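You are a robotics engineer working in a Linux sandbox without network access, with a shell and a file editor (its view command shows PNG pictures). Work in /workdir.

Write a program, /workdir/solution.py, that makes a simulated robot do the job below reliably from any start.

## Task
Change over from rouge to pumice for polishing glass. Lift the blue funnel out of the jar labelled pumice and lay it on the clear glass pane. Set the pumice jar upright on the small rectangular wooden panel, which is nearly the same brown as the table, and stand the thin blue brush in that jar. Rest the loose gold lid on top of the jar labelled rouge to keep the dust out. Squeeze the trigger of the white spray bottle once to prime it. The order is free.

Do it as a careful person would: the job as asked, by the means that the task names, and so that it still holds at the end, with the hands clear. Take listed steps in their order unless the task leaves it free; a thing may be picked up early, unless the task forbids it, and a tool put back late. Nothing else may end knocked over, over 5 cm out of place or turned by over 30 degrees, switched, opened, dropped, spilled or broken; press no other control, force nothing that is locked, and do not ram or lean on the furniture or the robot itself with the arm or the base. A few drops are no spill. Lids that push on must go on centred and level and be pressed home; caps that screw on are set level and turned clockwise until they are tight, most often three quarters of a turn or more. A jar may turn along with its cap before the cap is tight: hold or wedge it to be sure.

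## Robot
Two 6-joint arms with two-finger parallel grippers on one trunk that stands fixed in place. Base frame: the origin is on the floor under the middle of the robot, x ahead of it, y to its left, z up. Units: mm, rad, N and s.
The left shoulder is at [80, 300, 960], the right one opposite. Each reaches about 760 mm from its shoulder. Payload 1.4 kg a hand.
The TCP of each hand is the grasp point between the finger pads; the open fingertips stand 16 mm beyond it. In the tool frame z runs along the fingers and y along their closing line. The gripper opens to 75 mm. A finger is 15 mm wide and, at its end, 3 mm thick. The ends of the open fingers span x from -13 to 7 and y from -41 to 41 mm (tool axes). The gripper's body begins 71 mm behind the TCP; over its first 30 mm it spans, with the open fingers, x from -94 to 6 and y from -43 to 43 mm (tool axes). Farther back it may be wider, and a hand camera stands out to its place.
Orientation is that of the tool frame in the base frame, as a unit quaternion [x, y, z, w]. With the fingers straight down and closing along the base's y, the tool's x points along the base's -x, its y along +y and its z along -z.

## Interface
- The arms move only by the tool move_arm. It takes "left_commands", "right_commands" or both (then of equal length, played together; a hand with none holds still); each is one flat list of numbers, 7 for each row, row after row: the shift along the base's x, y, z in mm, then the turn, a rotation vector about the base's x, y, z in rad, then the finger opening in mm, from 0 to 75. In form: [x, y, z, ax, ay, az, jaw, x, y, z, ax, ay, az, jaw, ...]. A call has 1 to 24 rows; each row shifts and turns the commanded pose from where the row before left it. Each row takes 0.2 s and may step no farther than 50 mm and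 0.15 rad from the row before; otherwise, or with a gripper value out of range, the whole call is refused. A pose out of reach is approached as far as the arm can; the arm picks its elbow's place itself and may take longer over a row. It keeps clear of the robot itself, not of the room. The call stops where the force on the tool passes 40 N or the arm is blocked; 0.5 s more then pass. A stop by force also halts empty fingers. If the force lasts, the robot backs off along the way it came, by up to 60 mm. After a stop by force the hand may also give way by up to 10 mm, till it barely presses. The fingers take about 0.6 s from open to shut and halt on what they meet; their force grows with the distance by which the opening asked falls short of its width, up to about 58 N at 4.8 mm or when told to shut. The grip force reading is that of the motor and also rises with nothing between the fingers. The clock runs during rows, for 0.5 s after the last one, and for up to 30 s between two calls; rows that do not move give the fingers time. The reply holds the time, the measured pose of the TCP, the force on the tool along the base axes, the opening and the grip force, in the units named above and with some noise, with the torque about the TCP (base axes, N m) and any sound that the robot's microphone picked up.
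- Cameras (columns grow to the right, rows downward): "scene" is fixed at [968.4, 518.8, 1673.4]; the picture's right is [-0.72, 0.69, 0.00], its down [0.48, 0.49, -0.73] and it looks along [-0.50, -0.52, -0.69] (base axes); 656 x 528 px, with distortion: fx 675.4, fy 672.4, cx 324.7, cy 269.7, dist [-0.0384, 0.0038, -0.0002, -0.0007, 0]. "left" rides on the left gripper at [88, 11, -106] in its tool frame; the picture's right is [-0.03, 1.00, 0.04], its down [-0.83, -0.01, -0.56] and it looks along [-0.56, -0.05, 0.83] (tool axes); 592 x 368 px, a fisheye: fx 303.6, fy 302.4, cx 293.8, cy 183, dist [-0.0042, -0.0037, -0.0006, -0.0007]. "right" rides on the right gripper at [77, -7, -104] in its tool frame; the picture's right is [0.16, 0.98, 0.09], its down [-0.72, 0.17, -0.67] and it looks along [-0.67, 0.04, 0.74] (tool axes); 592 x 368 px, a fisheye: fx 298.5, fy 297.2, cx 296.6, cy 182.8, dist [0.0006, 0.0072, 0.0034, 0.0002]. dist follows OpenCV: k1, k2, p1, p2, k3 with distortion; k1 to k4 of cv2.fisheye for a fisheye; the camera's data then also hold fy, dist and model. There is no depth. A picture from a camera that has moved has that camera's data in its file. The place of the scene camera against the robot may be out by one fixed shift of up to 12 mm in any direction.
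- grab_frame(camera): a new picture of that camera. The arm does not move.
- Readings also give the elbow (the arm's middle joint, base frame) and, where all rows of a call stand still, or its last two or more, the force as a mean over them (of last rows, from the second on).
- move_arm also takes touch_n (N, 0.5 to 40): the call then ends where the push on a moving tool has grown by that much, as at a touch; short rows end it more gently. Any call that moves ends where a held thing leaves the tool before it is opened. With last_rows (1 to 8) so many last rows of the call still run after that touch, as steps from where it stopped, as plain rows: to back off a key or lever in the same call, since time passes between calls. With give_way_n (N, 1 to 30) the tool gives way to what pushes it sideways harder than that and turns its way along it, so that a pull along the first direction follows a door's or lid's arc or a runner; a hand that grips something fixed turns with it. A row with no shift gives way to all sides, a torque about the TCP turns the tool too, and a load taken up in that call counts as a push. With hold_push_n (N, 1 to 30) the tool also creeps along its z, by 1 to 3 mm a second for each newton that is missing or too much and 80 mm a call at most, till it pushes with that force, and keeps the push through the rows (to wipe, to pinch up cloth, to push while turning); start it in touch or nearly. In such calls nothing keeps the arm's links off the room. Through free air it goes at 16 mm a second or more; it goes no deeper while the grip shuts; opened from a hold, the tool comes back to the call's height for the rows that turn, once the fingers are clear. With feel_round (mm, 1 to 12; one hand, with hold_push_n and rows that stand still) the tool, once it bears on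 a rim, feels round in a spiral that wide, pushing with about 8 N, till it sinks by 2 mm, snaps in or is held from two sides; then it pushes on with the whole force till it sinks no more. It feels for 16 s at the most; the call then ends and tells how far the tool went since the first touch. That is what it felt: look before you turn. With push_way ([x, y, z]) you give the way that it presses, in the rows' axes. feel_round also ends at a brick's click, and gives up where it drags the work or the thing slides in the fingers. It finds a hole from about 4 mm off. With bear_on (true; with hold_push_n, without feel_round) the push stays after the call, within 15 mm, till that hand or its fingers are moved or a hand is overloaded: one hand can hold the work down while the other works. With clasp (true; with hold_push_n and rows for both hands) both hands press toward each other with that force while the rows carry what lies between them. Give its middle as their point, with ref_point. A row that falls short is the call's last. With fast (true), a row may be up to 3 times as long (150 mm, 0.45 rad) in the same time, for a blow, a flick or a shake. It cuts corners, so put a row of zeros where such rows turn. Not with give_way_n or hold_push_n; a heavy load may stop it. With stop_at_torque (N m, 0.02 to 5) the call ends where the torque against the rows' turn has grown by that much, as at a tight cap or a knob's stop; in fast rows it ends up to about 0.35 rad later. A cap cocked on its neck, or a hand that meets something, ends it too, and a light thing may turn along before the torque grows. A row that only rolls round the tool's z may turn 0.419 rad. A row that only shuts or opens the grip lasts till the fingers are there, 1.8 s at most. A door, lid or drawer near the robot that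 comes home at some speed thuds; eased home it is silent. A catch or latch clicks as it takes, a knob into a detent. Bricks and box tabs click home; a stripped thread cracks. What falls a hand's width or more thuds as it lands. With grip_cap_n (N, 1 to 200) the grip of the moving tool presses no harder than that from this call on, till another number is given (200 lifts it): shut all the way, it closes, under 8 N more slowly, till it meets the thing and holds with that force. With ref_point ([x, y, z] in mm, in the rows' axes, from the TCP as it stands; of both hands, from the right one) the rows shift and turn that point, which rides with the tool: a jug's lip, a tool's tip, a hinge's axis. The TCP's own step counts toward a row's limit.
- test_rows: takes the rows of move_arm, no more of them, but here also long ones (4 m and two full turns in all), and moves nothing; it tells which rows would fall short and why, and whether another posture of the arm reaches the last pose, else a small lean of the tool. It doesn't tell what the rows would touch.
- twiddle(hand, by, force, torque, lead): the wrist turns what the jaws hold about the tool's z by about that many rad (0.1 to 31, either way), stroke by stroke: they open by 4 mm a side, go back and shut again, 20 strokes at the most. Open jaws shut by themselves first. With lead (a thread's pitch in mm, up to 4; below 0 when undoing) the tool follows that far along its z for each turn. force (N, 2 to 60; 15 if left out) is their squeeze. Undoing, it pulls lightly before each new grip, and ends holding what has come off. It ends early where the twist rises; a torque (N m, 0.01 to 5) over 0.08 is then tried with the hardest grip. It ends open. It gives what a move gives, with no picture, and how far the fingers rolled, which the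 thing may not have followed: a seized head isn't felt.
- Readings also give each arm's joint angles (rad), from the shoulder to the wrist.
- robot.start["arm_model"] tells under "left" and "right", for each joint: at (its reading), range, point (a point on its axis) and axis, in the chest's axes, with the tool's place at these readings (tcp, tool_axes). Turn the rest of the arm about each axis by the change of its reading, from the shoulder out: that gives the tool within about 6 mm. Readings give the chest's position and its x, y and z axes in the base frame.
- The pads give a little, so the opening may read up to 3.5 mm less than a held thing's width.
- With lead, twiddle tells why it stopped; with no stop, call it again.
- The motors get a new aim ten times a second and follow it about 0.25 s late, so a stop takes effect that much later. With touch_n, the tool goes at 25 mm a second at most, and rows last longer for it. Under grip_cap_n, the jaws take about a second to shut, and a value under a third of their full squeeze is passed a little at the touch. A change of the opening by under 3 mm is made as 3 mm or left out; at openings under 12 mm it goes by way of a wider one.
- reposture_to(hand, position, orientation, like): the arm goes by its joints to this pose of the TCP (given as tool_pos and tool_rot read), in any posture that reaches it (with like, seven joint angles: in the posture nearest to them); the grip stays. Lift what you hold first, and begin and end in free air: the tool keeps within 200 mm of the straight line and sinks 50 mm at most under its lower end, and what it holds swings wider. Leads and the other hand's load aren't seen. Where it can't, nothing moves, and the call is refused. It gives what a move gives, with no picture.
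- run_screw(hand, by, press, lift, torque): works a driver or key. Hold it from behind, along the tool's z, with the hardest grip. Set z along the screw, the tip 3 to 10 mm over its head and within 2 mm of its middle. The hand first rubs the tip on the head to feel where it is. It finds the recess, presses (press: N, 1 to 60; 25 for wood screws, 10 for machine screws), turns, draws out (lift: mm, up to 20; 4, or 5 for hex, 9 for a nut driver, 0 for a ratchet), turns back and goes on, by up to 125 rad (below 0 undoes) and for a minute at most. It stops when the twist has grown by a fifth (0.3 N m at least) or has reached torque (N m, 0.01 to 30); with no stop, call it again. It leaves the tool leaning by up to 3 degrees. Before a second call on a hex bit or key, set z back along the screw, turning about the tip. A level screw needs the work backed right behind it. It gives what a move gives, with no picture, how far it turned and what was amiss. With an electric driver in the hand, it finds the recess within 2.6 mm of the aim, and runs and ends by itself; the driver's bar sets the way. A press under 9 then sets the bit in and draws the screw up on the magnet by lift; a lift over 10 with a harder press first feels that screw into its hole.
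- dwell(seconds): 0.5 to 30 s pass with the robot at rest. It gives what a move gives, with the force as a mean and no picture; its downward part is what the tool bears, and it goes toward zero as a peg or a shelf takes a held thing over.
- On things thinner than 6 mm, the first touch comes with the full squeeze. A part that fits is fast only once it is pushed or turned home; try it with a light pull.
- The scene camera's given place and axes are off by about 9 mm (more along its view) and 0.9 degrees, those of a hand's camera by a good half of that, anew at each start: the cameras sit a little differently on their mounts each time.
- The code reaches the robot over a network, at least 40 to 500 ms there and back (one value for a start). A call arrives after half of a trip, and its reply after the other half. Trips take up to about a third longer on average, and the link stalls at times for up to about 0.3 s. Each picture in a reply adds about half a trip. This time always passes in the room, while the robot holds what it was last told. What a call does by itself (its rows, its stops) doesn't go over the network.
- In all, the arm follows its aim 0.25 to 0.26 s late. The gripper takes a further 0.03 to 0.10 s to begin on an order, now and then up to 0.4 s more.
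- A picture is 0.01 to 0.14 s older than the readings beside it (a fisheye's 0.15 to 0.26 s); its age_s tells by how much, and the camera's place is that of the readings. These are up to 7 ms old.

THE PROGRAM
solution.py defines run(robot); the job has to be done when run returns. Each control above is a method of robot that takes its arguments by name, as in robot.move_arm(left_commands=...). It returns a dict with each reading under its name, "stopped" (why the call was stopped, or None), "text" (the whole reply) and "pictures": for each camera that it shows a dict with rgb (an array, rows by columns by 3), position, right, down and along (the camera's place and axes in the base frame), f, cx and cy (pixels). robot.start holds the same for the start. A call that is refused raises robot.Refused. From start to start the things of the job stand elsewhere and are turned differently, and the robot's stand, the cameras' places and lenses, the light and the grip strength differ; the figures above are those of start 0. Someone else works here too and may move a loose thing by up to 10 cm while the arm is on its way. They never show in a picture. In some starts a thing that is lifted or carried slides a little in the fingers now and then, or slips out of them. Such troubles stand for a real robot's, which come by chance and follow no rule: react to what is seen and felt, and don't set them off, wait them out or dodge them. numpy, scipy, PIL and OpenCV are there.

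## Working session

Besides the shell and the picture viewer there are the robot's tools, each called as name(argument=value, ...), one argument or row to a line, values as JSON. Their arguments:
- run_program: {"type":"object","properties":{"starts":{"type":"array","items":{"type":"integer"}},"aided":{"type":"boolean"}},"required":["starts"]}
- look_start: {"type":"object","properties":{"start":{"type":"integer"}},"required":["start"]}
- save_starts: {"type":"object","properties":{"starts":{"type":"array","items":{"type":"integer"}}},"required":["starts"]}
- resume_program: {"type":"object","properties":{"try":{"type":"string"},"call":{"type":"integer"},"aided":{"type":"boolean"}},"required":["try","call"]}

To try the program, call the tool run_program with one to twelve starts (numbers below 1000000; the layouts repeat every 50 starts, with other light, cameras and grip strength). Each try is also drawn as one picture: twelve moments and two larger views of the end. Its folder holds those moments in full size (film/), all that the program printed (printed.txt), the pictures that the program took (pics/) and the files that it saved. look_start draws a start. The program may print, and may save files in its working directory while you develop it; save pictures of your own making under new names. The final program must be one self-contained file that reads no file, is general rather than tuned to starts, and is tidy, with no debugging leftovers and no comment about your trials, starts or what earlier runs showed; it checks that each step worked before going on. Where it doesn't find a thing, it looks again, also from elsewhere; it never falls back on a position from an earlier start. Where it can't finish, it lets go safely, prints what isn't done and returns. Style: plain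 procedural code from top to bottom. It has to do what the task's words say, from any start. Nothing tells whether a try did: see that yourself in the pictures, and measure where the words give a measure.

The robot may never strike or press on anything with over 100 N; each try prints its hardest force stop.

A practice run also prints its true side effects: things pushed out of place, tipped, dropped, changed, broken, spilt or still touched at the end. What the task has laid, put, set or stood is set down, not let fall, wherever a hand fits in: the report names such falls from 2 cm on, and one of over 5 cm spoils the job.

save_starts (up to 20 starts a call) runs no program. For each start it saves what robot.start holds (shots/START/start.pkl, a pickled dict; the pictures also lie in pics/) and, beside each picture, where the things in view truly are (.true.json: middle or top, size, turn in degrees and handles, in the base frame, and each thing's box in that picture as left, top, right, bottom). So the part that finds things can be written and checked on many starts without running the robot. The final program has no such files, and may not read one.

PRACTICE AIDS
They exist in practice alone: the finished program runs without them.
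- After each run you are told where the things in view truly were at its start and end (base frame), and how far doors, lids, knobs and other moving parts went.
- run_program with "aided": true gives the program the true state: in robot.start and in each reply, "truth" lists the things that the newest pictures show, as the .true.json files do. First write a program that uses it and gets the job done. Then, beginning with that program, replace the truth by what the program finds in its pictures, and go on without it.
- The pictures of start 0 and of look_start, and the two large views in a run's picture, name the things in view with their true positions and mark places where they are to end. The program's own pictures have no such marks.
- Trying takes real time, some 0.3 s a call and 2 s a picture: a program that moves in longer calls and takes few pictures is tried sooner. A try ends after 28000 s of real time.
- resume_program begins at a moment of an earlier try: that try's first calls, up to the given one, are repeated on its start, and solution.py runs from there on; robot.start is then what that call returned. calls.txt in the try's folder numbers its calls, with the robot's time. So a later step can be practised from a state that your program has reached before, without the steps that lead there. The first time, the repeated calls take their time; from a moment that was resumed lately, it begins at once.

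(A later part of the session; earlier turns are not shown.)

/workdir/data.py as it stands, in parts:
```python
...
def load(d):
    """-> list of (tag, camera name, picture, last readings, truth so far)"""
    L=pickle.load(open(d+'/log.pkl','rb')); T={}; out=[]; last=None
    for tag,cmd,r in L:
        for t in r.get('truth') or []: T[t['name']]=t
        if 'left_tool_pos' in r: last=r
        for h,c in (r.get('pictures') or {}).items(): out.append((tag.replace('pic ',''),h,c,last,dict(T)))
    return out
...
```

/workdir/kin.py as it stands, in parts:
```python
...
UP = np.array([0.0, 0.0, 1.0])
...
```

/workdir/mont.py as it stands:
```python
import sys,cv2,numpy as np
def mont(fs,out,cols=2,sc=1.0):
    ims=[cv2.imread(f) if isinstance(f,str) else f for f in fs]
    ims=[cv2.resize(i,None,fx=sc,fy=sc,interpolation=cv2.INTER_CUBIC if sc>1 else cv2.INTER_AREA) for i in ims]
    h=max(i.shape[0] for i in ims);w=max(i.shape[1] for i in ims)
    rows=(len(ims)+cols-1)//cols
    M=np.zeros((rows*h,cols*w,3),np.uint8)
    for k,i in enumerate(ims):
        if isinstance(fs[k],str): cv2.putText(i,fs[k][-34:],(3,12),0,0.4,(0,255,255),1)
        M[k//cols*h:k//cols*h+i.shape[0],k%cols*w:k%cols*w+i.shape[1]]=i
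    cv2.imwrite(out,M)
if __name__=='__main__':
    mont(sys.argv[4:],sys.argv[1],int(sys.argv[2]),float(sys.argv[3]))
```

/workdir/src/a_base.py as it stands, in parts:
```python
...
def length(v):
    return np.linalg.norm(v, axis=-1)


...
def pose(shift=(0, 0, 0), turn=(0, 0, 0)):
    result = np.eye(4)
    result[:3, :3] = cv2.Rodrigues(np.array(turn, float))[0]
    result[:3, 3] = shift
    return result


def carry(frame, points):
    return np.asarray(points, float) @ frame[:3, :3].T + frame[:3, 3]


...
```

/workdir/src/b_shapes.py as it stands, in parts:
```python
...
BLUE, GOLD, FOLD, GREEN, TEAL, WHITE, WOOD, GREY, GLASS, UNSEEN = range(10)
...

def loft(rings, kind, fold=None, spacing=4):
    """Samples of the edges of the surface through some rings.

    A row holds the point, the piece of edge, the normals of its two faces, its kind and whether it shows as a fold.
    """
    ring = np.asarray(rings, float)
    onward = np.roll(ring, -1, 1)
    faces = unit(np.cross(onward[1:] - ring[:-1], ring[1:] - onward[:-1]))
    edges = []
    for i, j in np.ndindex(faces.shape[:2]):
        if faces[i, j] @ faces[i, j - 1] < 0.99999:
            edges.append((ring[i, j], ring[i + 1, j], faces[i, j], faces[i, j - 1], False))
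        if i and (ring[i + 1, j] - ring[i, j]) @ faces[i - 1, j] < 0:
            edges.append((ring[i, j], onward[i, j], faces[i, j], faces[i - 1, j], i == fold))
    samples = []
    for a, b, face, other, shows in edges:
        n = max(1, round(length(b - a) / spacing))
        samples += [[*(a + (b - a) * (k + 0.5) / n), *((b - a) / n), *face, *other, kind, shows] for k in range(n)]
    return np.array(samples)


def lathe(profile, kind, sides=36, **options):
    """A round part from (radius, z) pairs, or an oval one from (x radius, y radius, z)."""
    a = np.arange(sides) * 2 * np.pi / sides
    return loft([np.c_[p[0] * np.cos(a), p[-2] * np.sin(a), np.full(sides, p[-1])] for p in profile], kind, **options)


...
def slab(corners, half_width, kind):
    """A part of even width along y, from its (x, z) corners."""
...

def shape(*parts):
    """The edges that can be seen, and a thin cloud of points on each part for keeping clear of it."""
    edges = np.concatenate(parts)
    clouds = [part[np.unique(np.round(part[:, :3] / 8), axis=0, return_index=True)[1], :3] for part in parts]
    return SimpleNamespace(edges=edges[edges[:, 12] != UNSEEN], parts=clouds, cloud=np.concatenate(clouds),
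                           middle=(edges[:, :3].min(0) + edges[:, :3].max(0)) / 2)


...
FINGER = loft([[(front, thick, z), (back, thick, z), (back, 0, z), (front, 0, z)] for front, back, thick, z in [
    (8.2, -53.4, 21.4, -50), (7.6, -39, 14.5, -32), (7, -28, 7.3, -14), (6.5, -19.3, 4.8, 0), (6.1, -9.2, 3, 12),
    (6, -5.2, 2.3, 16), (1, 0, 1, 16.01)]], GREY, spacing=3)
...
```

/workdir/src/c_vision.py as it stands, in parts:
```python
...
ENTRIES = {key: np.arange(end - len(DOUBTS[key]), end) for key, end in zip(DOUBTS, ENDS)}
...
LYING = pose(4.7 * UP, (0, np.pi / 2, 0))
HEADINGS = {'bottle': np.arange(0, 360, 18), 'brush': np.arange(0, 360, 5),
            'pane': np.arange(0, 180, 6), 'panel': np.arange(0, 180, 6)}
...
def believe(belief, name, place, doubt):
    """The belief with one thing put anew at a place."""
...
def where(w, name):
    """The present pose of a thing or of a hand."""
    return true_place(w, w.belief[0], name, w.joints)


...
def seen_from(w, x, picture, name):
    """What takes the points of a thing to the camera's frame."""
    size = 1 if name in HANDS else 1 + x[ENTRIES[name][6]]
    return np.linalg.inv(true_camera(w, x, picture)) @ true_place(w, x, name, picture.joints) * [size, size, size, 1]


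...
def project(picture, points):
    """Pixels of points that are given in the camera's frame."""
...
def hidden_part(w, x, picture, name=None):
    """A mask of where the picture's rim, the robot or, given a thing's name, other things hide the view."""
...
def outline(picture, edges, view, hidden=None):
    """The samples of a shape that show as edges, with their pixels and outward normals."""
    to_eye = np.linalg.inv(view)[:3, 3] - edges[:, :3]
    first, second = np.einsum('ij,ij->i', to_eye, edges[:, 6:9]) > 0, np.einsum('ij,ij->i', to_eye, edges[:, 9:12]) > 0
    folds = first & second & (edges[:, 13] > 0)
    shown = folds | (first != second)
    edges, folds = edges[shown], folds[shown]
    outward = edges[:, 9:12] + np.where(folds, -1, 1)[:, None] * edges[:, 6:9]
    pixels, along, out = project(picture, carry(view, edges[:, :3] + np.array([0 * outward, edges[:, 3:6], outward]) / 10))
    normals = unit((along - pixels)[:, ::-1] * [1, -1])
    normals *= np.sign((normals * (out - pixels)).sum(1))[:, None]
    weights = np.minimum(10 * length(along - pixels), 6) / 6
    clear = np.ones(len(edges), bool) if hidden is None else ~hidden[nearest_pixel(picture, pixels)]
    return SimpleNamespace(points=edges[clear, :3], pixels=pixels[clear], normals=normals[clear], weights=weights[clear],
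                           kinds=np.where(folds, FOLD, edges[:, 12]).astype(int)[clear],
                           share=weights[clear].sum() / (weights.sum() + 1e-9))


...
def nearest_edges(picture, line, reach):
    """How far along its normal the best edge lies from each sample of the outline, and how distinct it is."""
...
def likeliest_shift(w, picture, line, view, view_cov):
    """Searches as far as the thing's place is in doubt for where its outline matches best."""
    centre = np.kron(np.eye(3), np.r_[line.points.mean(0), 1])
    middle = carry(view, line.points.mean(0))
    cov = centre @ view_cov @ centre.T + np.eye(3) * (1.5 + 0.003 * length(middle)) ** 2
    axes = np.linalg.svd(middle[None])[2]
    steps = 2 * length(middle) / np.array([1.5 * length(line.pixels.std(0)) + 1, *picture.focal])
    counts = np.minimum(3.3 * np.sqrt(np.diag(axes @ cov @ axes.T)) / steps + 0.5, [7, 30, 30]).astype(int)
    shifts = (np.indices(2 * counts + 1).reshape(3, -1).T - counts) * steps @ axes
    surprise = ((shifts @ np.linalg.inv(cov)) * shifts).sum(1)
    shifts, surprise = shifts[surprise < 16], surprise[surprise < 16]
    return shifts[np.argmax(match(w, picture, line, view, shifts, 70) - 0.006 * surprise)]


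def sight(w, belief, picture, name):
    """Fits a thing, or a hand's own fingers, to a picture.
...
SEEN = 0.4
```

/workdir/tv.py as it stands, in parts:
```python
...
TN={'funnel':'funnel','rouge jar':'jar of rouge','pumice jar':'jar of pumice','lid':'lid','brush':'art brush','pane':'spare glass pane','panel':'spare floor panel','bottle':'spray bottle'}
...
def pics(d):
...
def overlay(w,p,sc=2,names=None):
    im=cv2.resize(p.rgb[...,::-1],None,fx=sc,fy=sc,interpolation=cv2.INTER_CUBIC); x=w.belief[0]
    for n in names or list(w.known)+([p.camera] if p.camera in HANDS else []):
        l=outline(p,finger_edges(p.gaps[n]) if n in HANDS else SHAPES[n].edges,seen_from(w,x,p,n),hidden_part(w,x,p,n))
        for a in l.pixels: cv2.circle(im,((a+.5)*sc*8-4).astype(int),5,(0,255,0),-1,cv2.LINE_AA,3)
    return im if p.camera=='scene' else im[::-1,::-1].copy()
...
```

View /workdir/v/a.png

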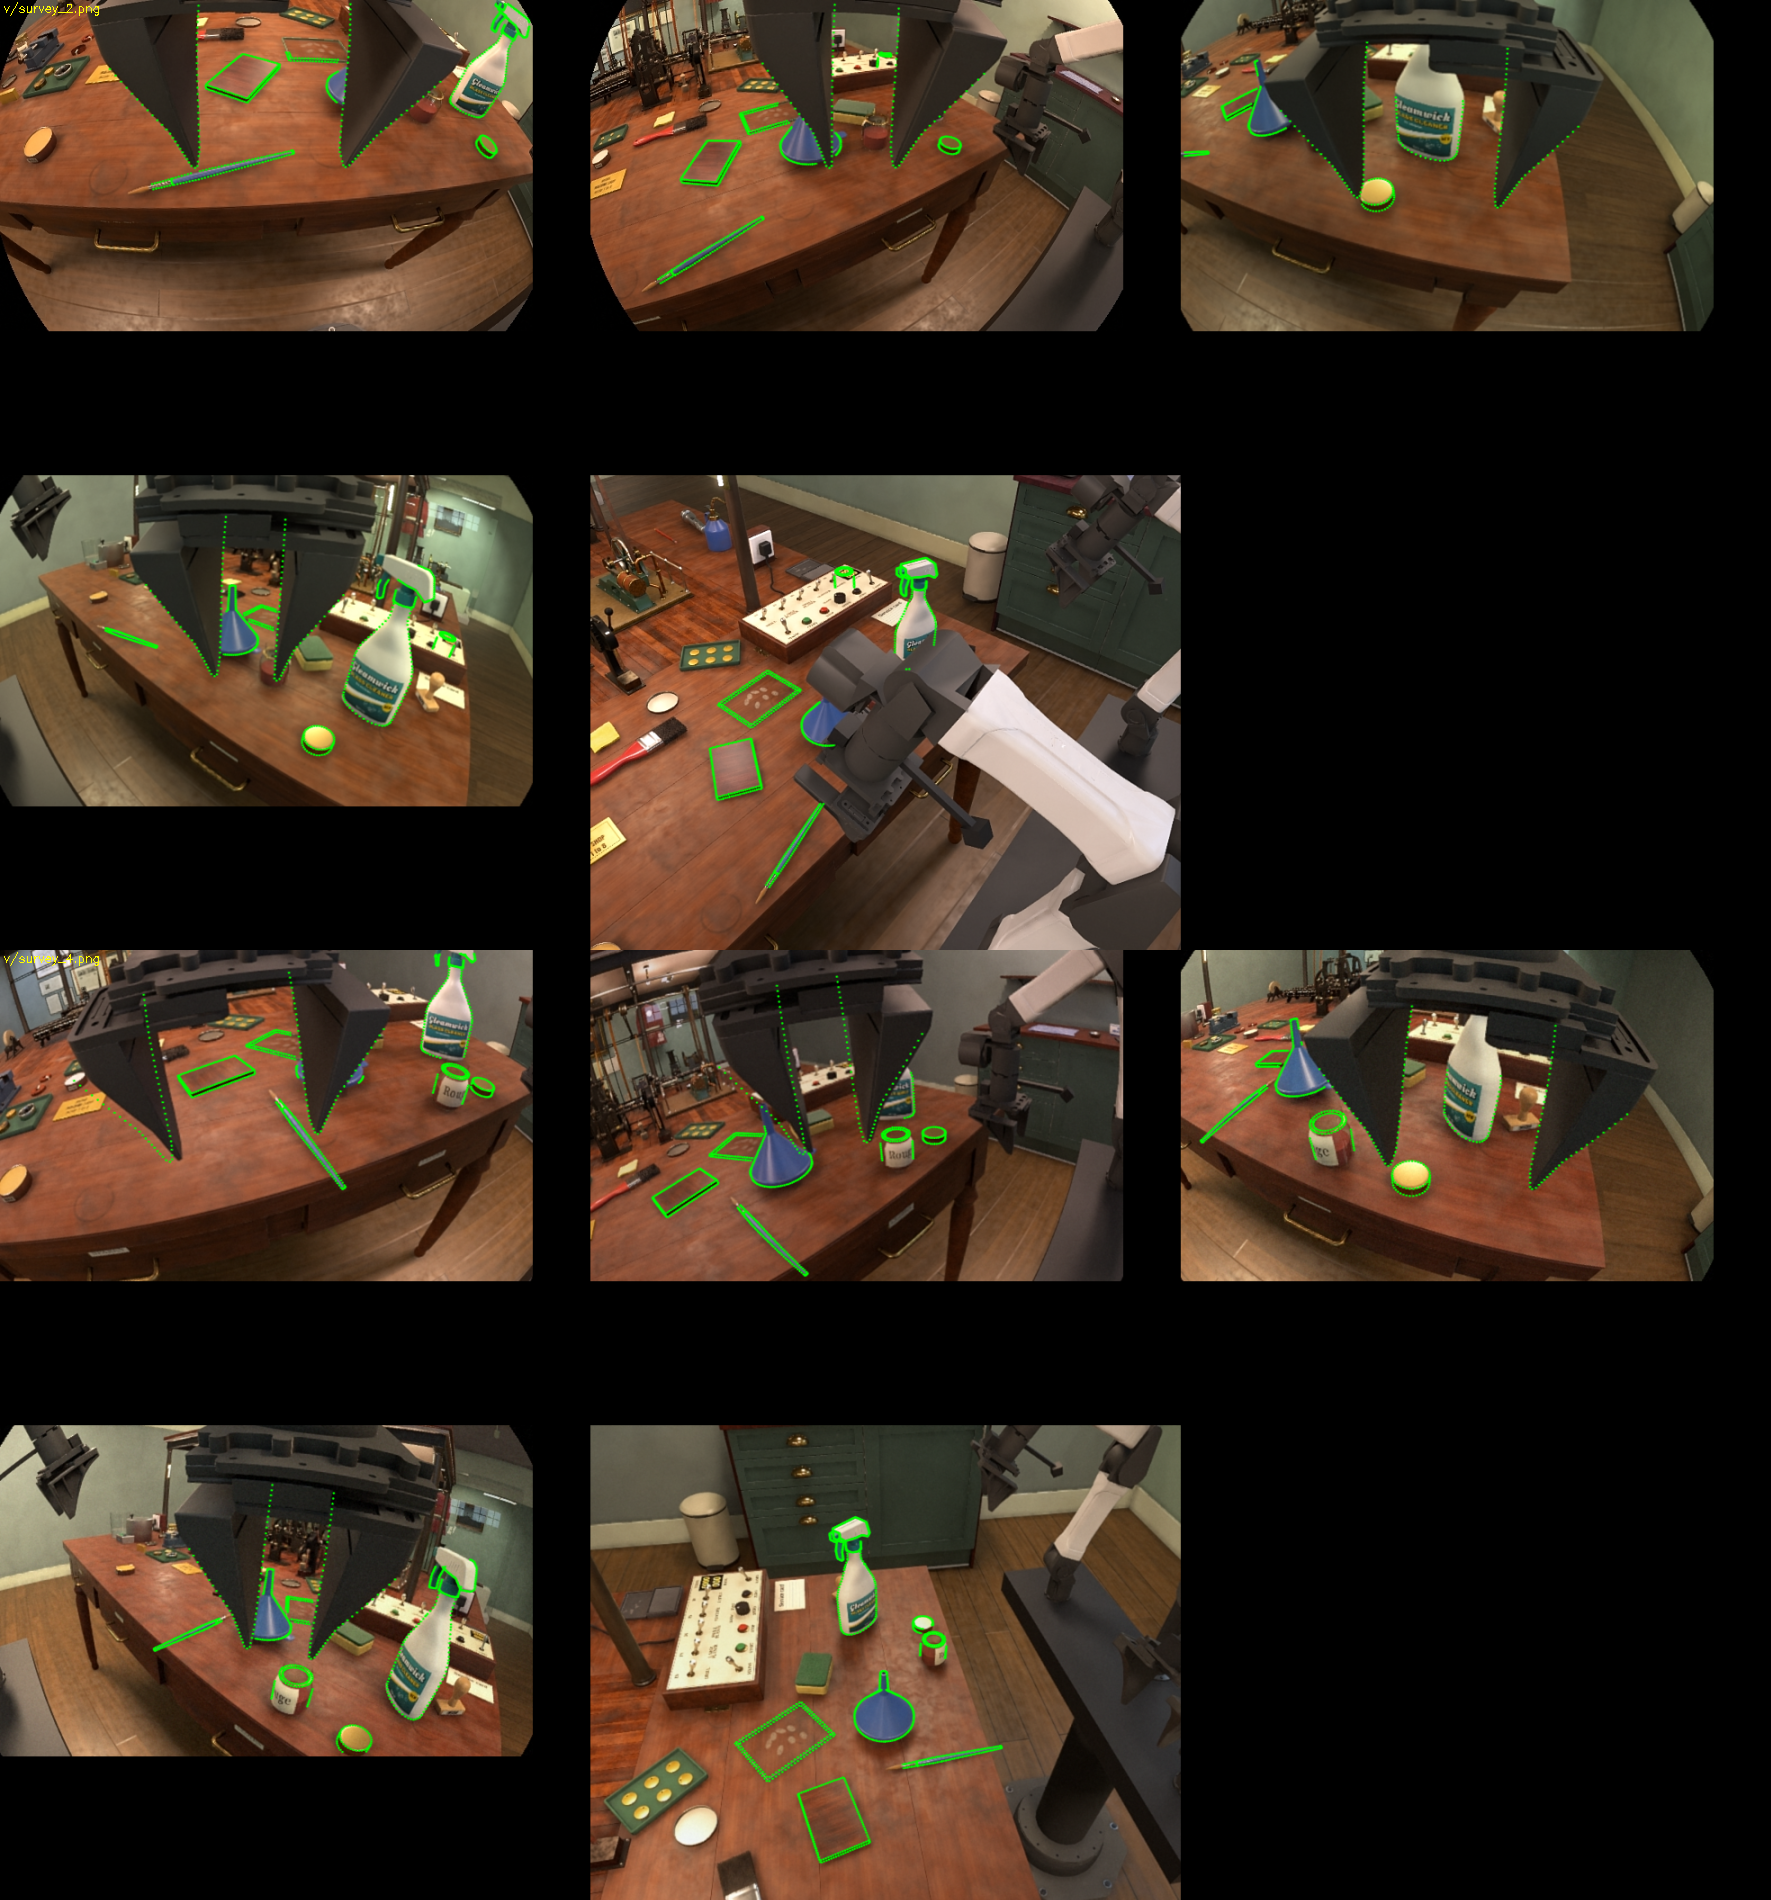

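```bash
cd /workdir && python3 - <<'E'
s=open('src/c_vision.py').read()
a=s.index("    axes = np.linalg.svd(middle[None])[2]"); b=s.index("    shifts = (np.indices(2 * counts")
s=s[:a]+"""    axes = np.linalg.svd(middle[None])[2]
    motion = project(picture, carry(view, line.points) + axes[:, None]) - line.pixels
    steps = 1.5 / np.sqrt(np.mean((motion * line.normals).sum(-1) ** 2 + 0.1 * length(motion) ** 2, axis=1))
    counts = np.minimum(3.5 * np.sqrt(np.diag(axes @ cov @ axes.T)) / steps + 0.5, [12, 30, 30]).astype(int)
"""+s[b:]
open('src/c_vision.py','w').write(s)
E
cat > tv2.py <<'E'
# truth-initialised tracking: calibrations, scores, colours
from tv import *
def tplace(T,n):
    t=T[TN[n]]; yaw=np.radians(t['yaw']+(180 if n=='bottle' else 0)); c=T['jar of pumice']['centre'] if n=='funnel' else t['centre']
    return pose([c[0],c[1],0],yaw*UP)@{'funnel':pose(25*UP),'brush':LYING}.get(n,pose())
NS=('funnel','brush','lid','rouge jar','bottle','pane','panel')
if __name__=='__main__':
  OUT={}; SC={}; COL={}
  for d in sorted(glob.glob('runs/004*')):
    w,P=pics(d); P=[p for p in P if p.tag!='start']; T=P[0].T
    for n in NS: w.belief=believe(w.belief,n,tplace(T,n),[2,2,2,.03,.03,0] if n=='funnel' else [.5,.5,.3,.003,.003,.01*(n in HEADINGS)]); w.known.add(n)
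    w.belief[0][0]=T['lid']['foot_top_z'][0]; w.belief[1][0,0]=1
    fs=[]
    for p in P:
        if p.tag in('s0','s1','s2'):
            b,s,sh=sight(w,w.belief,p,p.camera); fs.append(round(float(s),2))
            if s>.5: w.belief=b
        for n in NS:
            b,s,sh=sight(w,w.belief,p,n)
            if sh: SC.setdefault(n,[]).append((s,sh,d[-2:],p.tag))
            if s>SEEN:
                w.belief=b; x=b[0]; l=outline(p,SHAPES[n].edges,seen_from(w,x,p,n),hidden_part(w,x,p,n))
                if len(l.pixels)<3: continue
                v=cv2.remap(p.channels,np.float32(l.pixels-1.2*l.normals)[None],None,cv2.INTER_LINEAR)[0]
                for k in set(l.kinds): COL.setdefault((n,int(k)),[]).append(v[l.kinds==k])
    print(d,fs,np.degrees(w.belief[0][ENTRIES['funnel']][3:5]),w.belief[0][ENTRIES['funnel']][2].round(1),np.array([w.belief[0][ENTRIES[n][6]]*100 for n in NS]))
    OUT[d]=w.belief
  pickle.dump(OUT,open('truebelief.pkl','wb'))
  np.set_printoptions(precision=2)
  for n in NS: print(n,np.percentile([s[0] for s in SC[n]],[5,15,30,50,80]),[(s[2],s[3]) for s in SC[n] if s[0]<SEEN and s[1]>.6][:14])
  for k,v in COL.items():
    v=np.concatenate(v); print(k,*np.percentile(v,[3,15,50,85,97],axis=0).T)
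E
export OMP_NUM_THREADS=1; time python3 tv2.py
```

```text
runs/004_start1 [0.86, 0.61, 0.8, 0.83, 0.68, 0.71] [-0.3 -0.5] 25.3 [-0.2 -0.3 -0.4  0.4  0.1  0.5 -0.1]
runs/004_start13 [0.83, 0.67, 0.79, 0.83, 0.73, 0.72] [-0.2 -0.4] 25.0 [ 0.3  0.6 -0.6  0.4  0.1  0.2 -0.2]
runs/004_start2 [0.87, 0.72, 0.76, 0.82, 0.71, 0.68] [-0.5 -0.4] 25.4 [-0.2 -0.4 -0.2 -0.6  0.4  0.3  0.4]
runs/004_start3 [0.83, 0.66, 0.65, 0.7, 0.69, 0.72] [-0.4 -0.7] 25.5 [-0.1 -1.1 -0.5  0.1  0.5  0.2 -0.8]
runs/004_start4 [0.81, 0.64, 0.73, 0.84, 0.72, 0.65] [-0.3 -0.5] 25.6 [ 0.2  0.5 -0.4  0.2  0.1  0.2 -0.4]
runs/004_start5 [0.84, 0.64, 0.75, 0.84, 0.68, 0.63] [-0.5 -0.5] 25.5 [ 0.3  0.5 -0.2  0.4  0.1  0.1  0. ]
runs/004_start6 [0.86, 0.68, 0.8, 0.48, 0.27, 0.18] [-0.1 -0.4] 25.0 [ 0.5  0.2  0.  -0.   0.5  0.4 -0.6]
runs/004_start9 [0.87, 0.68, 0.79, 0.84, 0.72, 0.64] [-0.4 -0.4] 25.4 [ 0.5 -0.4 -0.3 -0.2  0.5  0.2  0. ]
funnel [0.45 0.62 0.71 0.79 0.86] [('t2', 'panel'), ('t3', 'bottle0'), ('t4', 'panel'), ('t6', 'funnel2'), ('t6', 'rougeL')]
brush [0.55 0.73 0.79 0.84 0.88] [('t3', 'brush2'), ('t3', ''), ('t4', 'brush2')]
lid [0.68 0.74 0.8  0.84 0.89] []
rouge jar [0.52 0.58 0.64 0.73 0.82] [('t9', 'rougeL')]
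bottle [0.34 0.49 0.61 0.7  0.76] [('t1', 'bottle1'), ('t1', 'bottle2'), ('13', 'bottle2'), ('t2', 'bottle0'), ('t2', 'bottle2'), ('t3', 'bottle0'), ('t3', 'bottle2'), ('t6', 'bottle1'), ('t6', 'bottle2'), ('t9', 'bottle1'), ('t9', 'bottle2'), ('t9', 'funnel2')]
pane [0.6  0.68 0.72 0.78 0.86] []
panel [0.63 0.7  0.75 0.8  0.86] []
('brush', 0) [5.86 6.11 6.39 6.62 6.76] [-0.33 -0.2  -0.09 -0.02  0.04] [-0.07  0.04  0.13  0.22  0.29]
('brush', 5) [5.9  6.21 6.51 6.79 6.98] [-0.41 -0.29 -0.18 -0.11 -0.07] [-0.31 -0.23 -0.12 -0.06  0.03]
('lid', 1) [5.51 5.62 6.28 6.86 7.23] [-0.64 -0.57 -0.31 -0.18 -0.06] [-0.88 -0.71 -0.53 -0.4  -0.24]
('lid', 2) [6.24 6.41 6.64 6.95 7.24] [-0.33 -0.27 -0.21 -0.14 -0.05] [-0.83 -0.63 -0.5  -0.4  -0.17]
('rouge jar', 8) [5.75 5.89 6.13 6.77 7.06] [-0.63 -0.52 -0.36 -0.15 -0.1 ] [-0.48 -0.39 -0.26 -0.18 -0.14]
('rouge jar', 1) [5.96 6.16 6.46 6.84 7.11] [-0.42 -0.34 -0.24 -0.13 -0.04] [-0.76 -0.59 -0.45 -0.32 -0.16]
('bottle', 4) [5.76 5.95 6.15 6.45 6.92] [-0.13  0.05  0.38  0.64  0.8 ] [-0.26 -0.18 -0.11 -0.04  0.01]
('bottle', 5) [5.9  6.25 6.8  7.09 7.25] [-0.26 -0.18 -0.08  0.01  0.38] [-0.3  -0.21 -0.14 -0.07 -0.03]
('pane', 3) [6.   6.15 6.34 6.52 6.7 ] [-0.34 -0.26 -0.14 -0.03  0.09] [-0.41 -0.36 -0.28 -0.22 -0.17]
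('panel', 2) [5.92 6.1  6.3  6.56 7.04] [-0.59 -0.5  -0.39 -0.27 -0.14] [-0.41 -0.33 -0.22 -0.13 -0.1 ]
('panel', 6) [5.27 5.47 6.17 6.52 7.  ] [-0.74 -0.65 -0.51 -0.34 -0.16] [-0.56 -0.44 -0.29 -0.18 -0.13]
('funnel', 0) [5.69 5.89 6.19 6.41 6.55] [-0.26 -0.15 -0.03  0.09  0.19] [-0.02  0.11  0.22  0.31  0.38]
real	0m41.789s
user	0m41.158s
sys	0m0.608s
```

```bash
cd /workdir && cat > t3.py <<'E'
from tv2 import *
B=pickle.load(open('truebelief.pkl','rb')); ims=[]
print(pickle.load(open('mounts.pkl','rb'))['runs/004_start6','right'])
for d,tags in (('6',['s0']),('1',['bottle2']),('2',['bottle2']),('9',['bottle2']),('5',['bottle2']),('3',['bottle1'])):
    d='runs/004_start'+d; w,P=pics(d); w.belief=B[d]; w.known=set(NS)
    for p in P:
        if p.tag in tags and p.camera=='right': ims.append(overlay(w,p,2)[60:620,250:900])
mont(ims,'v/a.png',3)
E
python3 t3.py
```

```text
[-0.5  0.9  3.9 -0.  -0.  -0. ]
```

View /workdir/v/a.png

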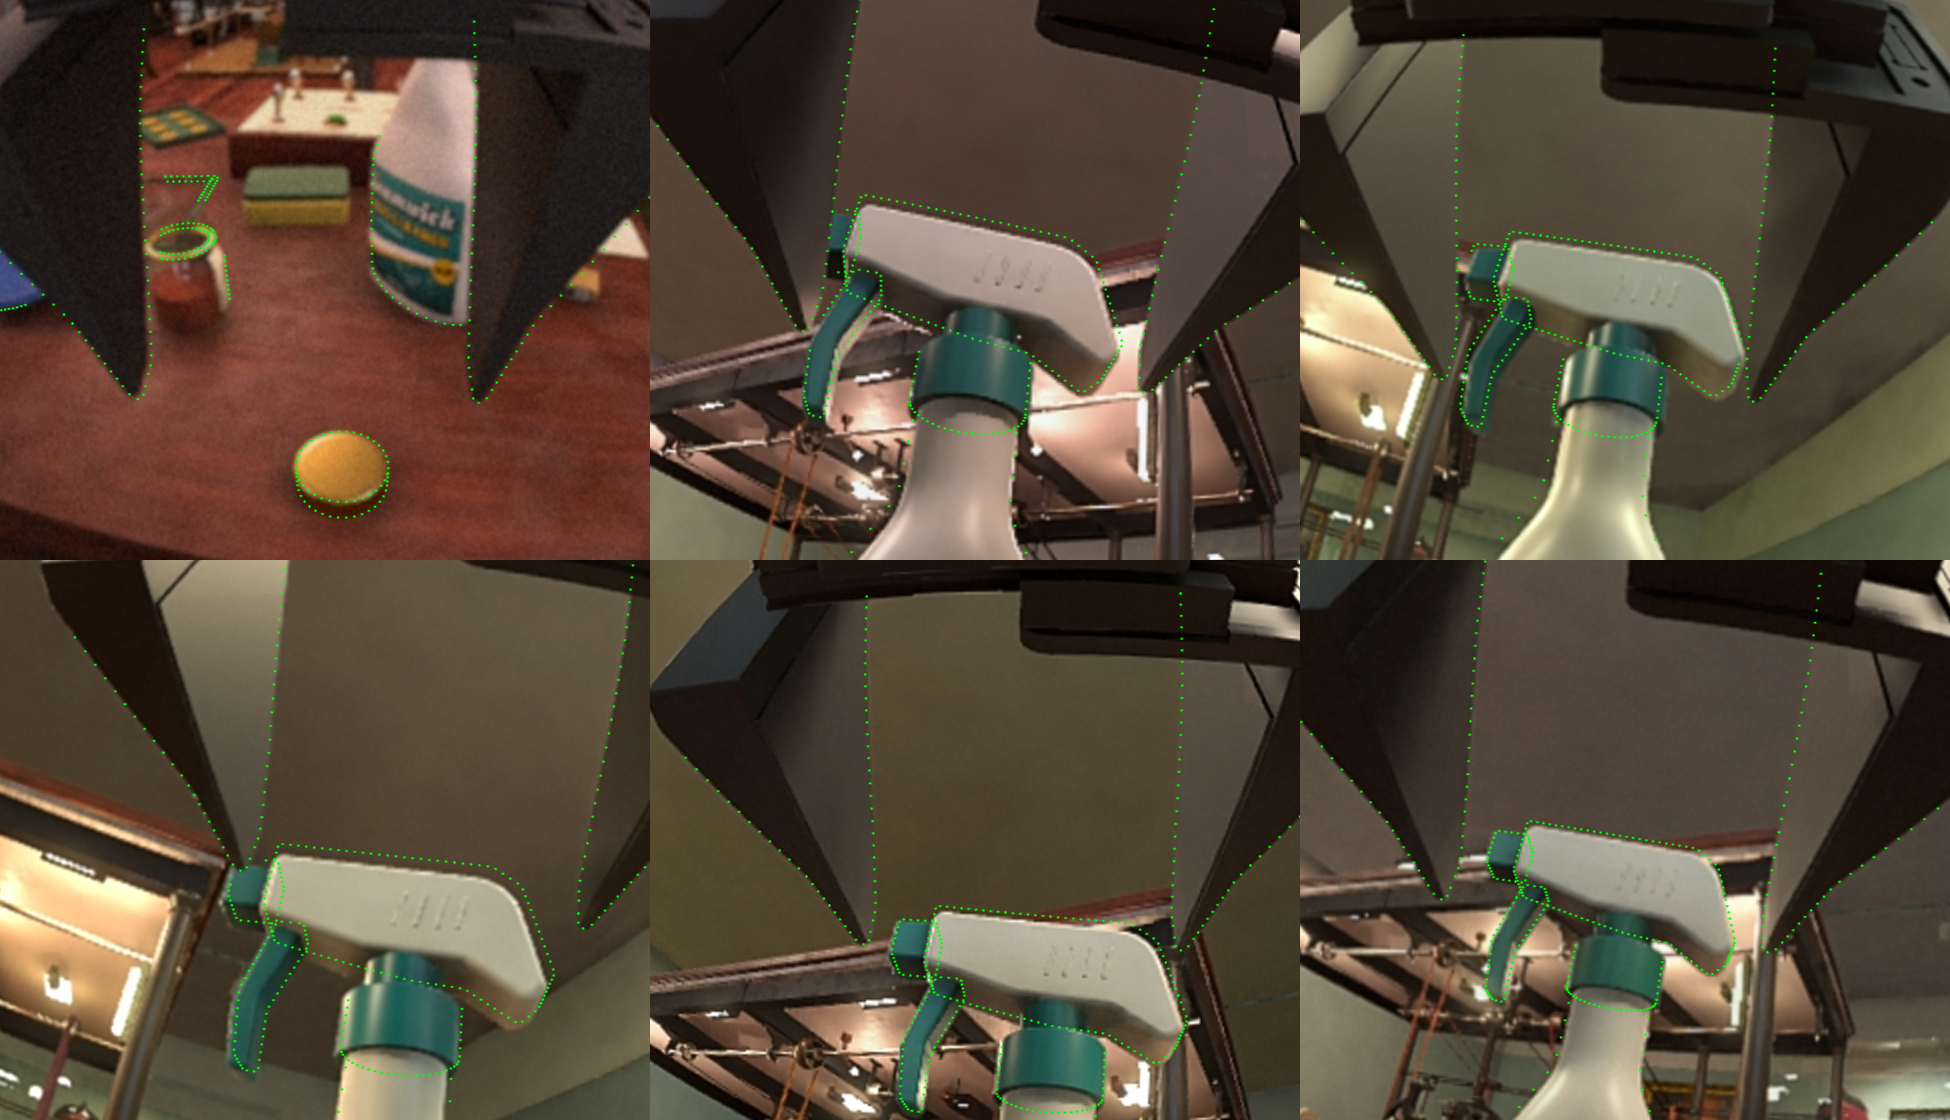

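```bash
cd /workdir && python3 - <<'E'
s=open('src/b_shapes.py').read()
s=s.replace("def loft(rings, kind, fold=None, spacing=4):","def loft(rings, kind, fold=(0, UNSEEN), spacing=4):")
s=s.replace("its kind and whether it shows as a fold.","its kind as part of the outline\n    and its kind where both faces are in view. fold gives the ring that shows in the latter way, and its kind.")
s=s.replace("faces[i, j - 1], False))","faces[i, j - 1], UNSEEN))").replace("faces[i - 1, j], i == fold))","faces[i - 1, j], fold[1] if i == fold[0] else UNSEEN))")
s=s.replace("fold=2","fold=(2, FOLD)")
s=s.replace("(8.2, -53.4, 21.4, -50), ","(7.9, -45.4, 17.6, -40), ")
open('src/b_shapes.py','w').write(s)
s=open('src/c_vision.py').read()
s=s.replace("(edges[:, 13] > 0)","(edges[:, 13] != UNSEEN)").replace("np.where(folds, FOLD, edges[:, 12])","np.where(folds, edges[:, 13], edges[:, 12])")
open('src/c_vision.py','w').write(s)
E
cat > t4.py <<'E'
from tv2 import *
import tv
src=open('src/b_shapes.py').read(); src=src[src.index('def loft'):src.index('def shape')]
CN={};KEY=[0]
exec(src.replace("n = max(1, round(length(b - a) / spacing))","KEY[0]+=1; n = CN.setdefault(KEY[0],max(1, round(length(b - a) / spacing)))").replace("< 0.99999","< 2").replace("(ring[i + 1, j] - ring[i, j]) @ faces[i - 1, j] < 0","True"))
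def head(t):
    KEY[0]=0
    return np.r_[lathe([(t[0]-.05,t[1]-.2),(t[0],t[1]),(t[0],t[2])],TEAL,24,spacing=2.5,fold=(1,TEAL)),
      slab([(t[3],t[4]),(t[5],t[4]),(t[6],t[7]),(t[8],241),(t[9],241),(t[10],t[7])],t[11],TEAL),
      slab([(t[12],t[13]),(t[14],t[13]),(t[14],t[15]),(t[12],t[15])],t[16],TEAL),
      slab([(t[17],t[18]),(t[19],t[20]),(10,t[21]),(t[12],t[22]),(t[12],t[23]),(t[24],t[25]),(t[26],t[27]),(t[28],t[29])],t[30],WHITE),
      lathe([(t[31],t[32],115),(t[33],t[34],135),(t[35],t[36],157),(t[37],t[38],172),(t[39],t[39],184),(t[40],t[40],204)],WHITE,spacing=7)]
t0=np.array([15.8,205,223, 38.5,199.5,43.5,45.8,220,38.9,31.1,39.5,6.2, 42.5,250.5,55,264.5,7.2, -33.8,224,-17,235,238,246,266.4,-22,263.5,-30,257,-39,229.6,11, 49,28.3,38,22.4,25,20,17,16,14,13.5]); t=t0.copy()
B=pickle.load(open('truebelief.pkl','rb')); V=[]
for d in B:
    if d.endswith('6'): continue
    w,P=pics(d); w.belief=B[d]; w.known=set(NS); x=w.belief[0]; x[ENTRIES['bottle'][6]]=0
    for p in P:
        if p.tag in('bottle0','bottle1','bottle2','s1','s2','other'): V.append([p,seen_from(w,x,p,'bottle'),hidden_part(w,x,p,'bottle'),np.zeros(3)])
for reach in (7,6,5,4,4,3,3,3):
    E=head(t); dE=np.array([(head(t+.01*e)-E)[:,:3] for e in np.eye(len(t))]); tree=cKDTree(E[:,:3]); A=np.eye(len(t))/4; b=-(t-t0)/4; sc=[]
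    for v in V:
        p,view,hid,sh=v; view=pose(sh)@view; l=outline(p,E,view,hid)
        if len(l.points)<30: continue
        i=tree.query(l.points)[1]; o,ds=nearest_edges(p,l,reach); pts=carry(view,l.points)
        g=((project(p,pts+.01*np.eye(3)[:,None])-l.pixels)*l.normals).sum(-1).T*100
        J=((dE[:,i]@view[:3,:3].T)*g).sum(-1).T*100; wt=l.weights*ds/((reach/3.5)**2+o**2)*.5
        Bm=g.T@(g*wt[:,None])+np.eye(3)/2; Cm=J.T@(g*wt[:,None]); gb=g.T@(o*wt)-sh/2; K=Cm@np.linalg.inv(Bm)
        A+=J.T@(J*wt[:,None])-K@Cm.T; b+=J.T@(o*wt)-K@gb; v[3]=sh+np.linalg.solve(Bm,gb)
        if p.tag=='bottle2': sc.append((l.weights*ds)@np.exp(-o**2/4)/l.weights.sum())
    t+=np.linalg.solve(A,b); print(np.mean(sc).round(2),end=' ')
print(); print(t[:3],t[3:12],t[12:17],t[17:31],t[31:],sep='\n'); print(np.array([v[3] for v in V if v[0].tag=='bottle2']).T)
E
export OMP_NUM_THREADS=1; time python3 t4.py
```

```text
0.42 0.49 0.58 0.63 0.65 0.65 0.65 0.66 
[ 15.8 206.9 223. ]
[ 38.9 200.3  42.8  45.8 219.7  39.8  31.3  40.5   6.1]
[ 43.4 250.3  56.4 265.7   6.7]
[-33.6 223.9 -15.1 235.3 237.2 246.6 268.5 -22.4 265.  -31.4 258.3 -39.7 229.1  10.8]
[48.6 29.3 37.6 23.9 25.9 21.6 17.4 17.6 13.8 14.1]
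[[-0.3 -2.  -1.6 -3.1  1.   0.2  1. ]
 [-2.3 -2.1 -1.6 -1.6 -1.1 -1.5 -2. ]
 [-0.1  1.3  0.2  0.4 -1.   0.3  1.1]]
real	0m6.367s
user	0m6.055s
sys	0m0.304s
```

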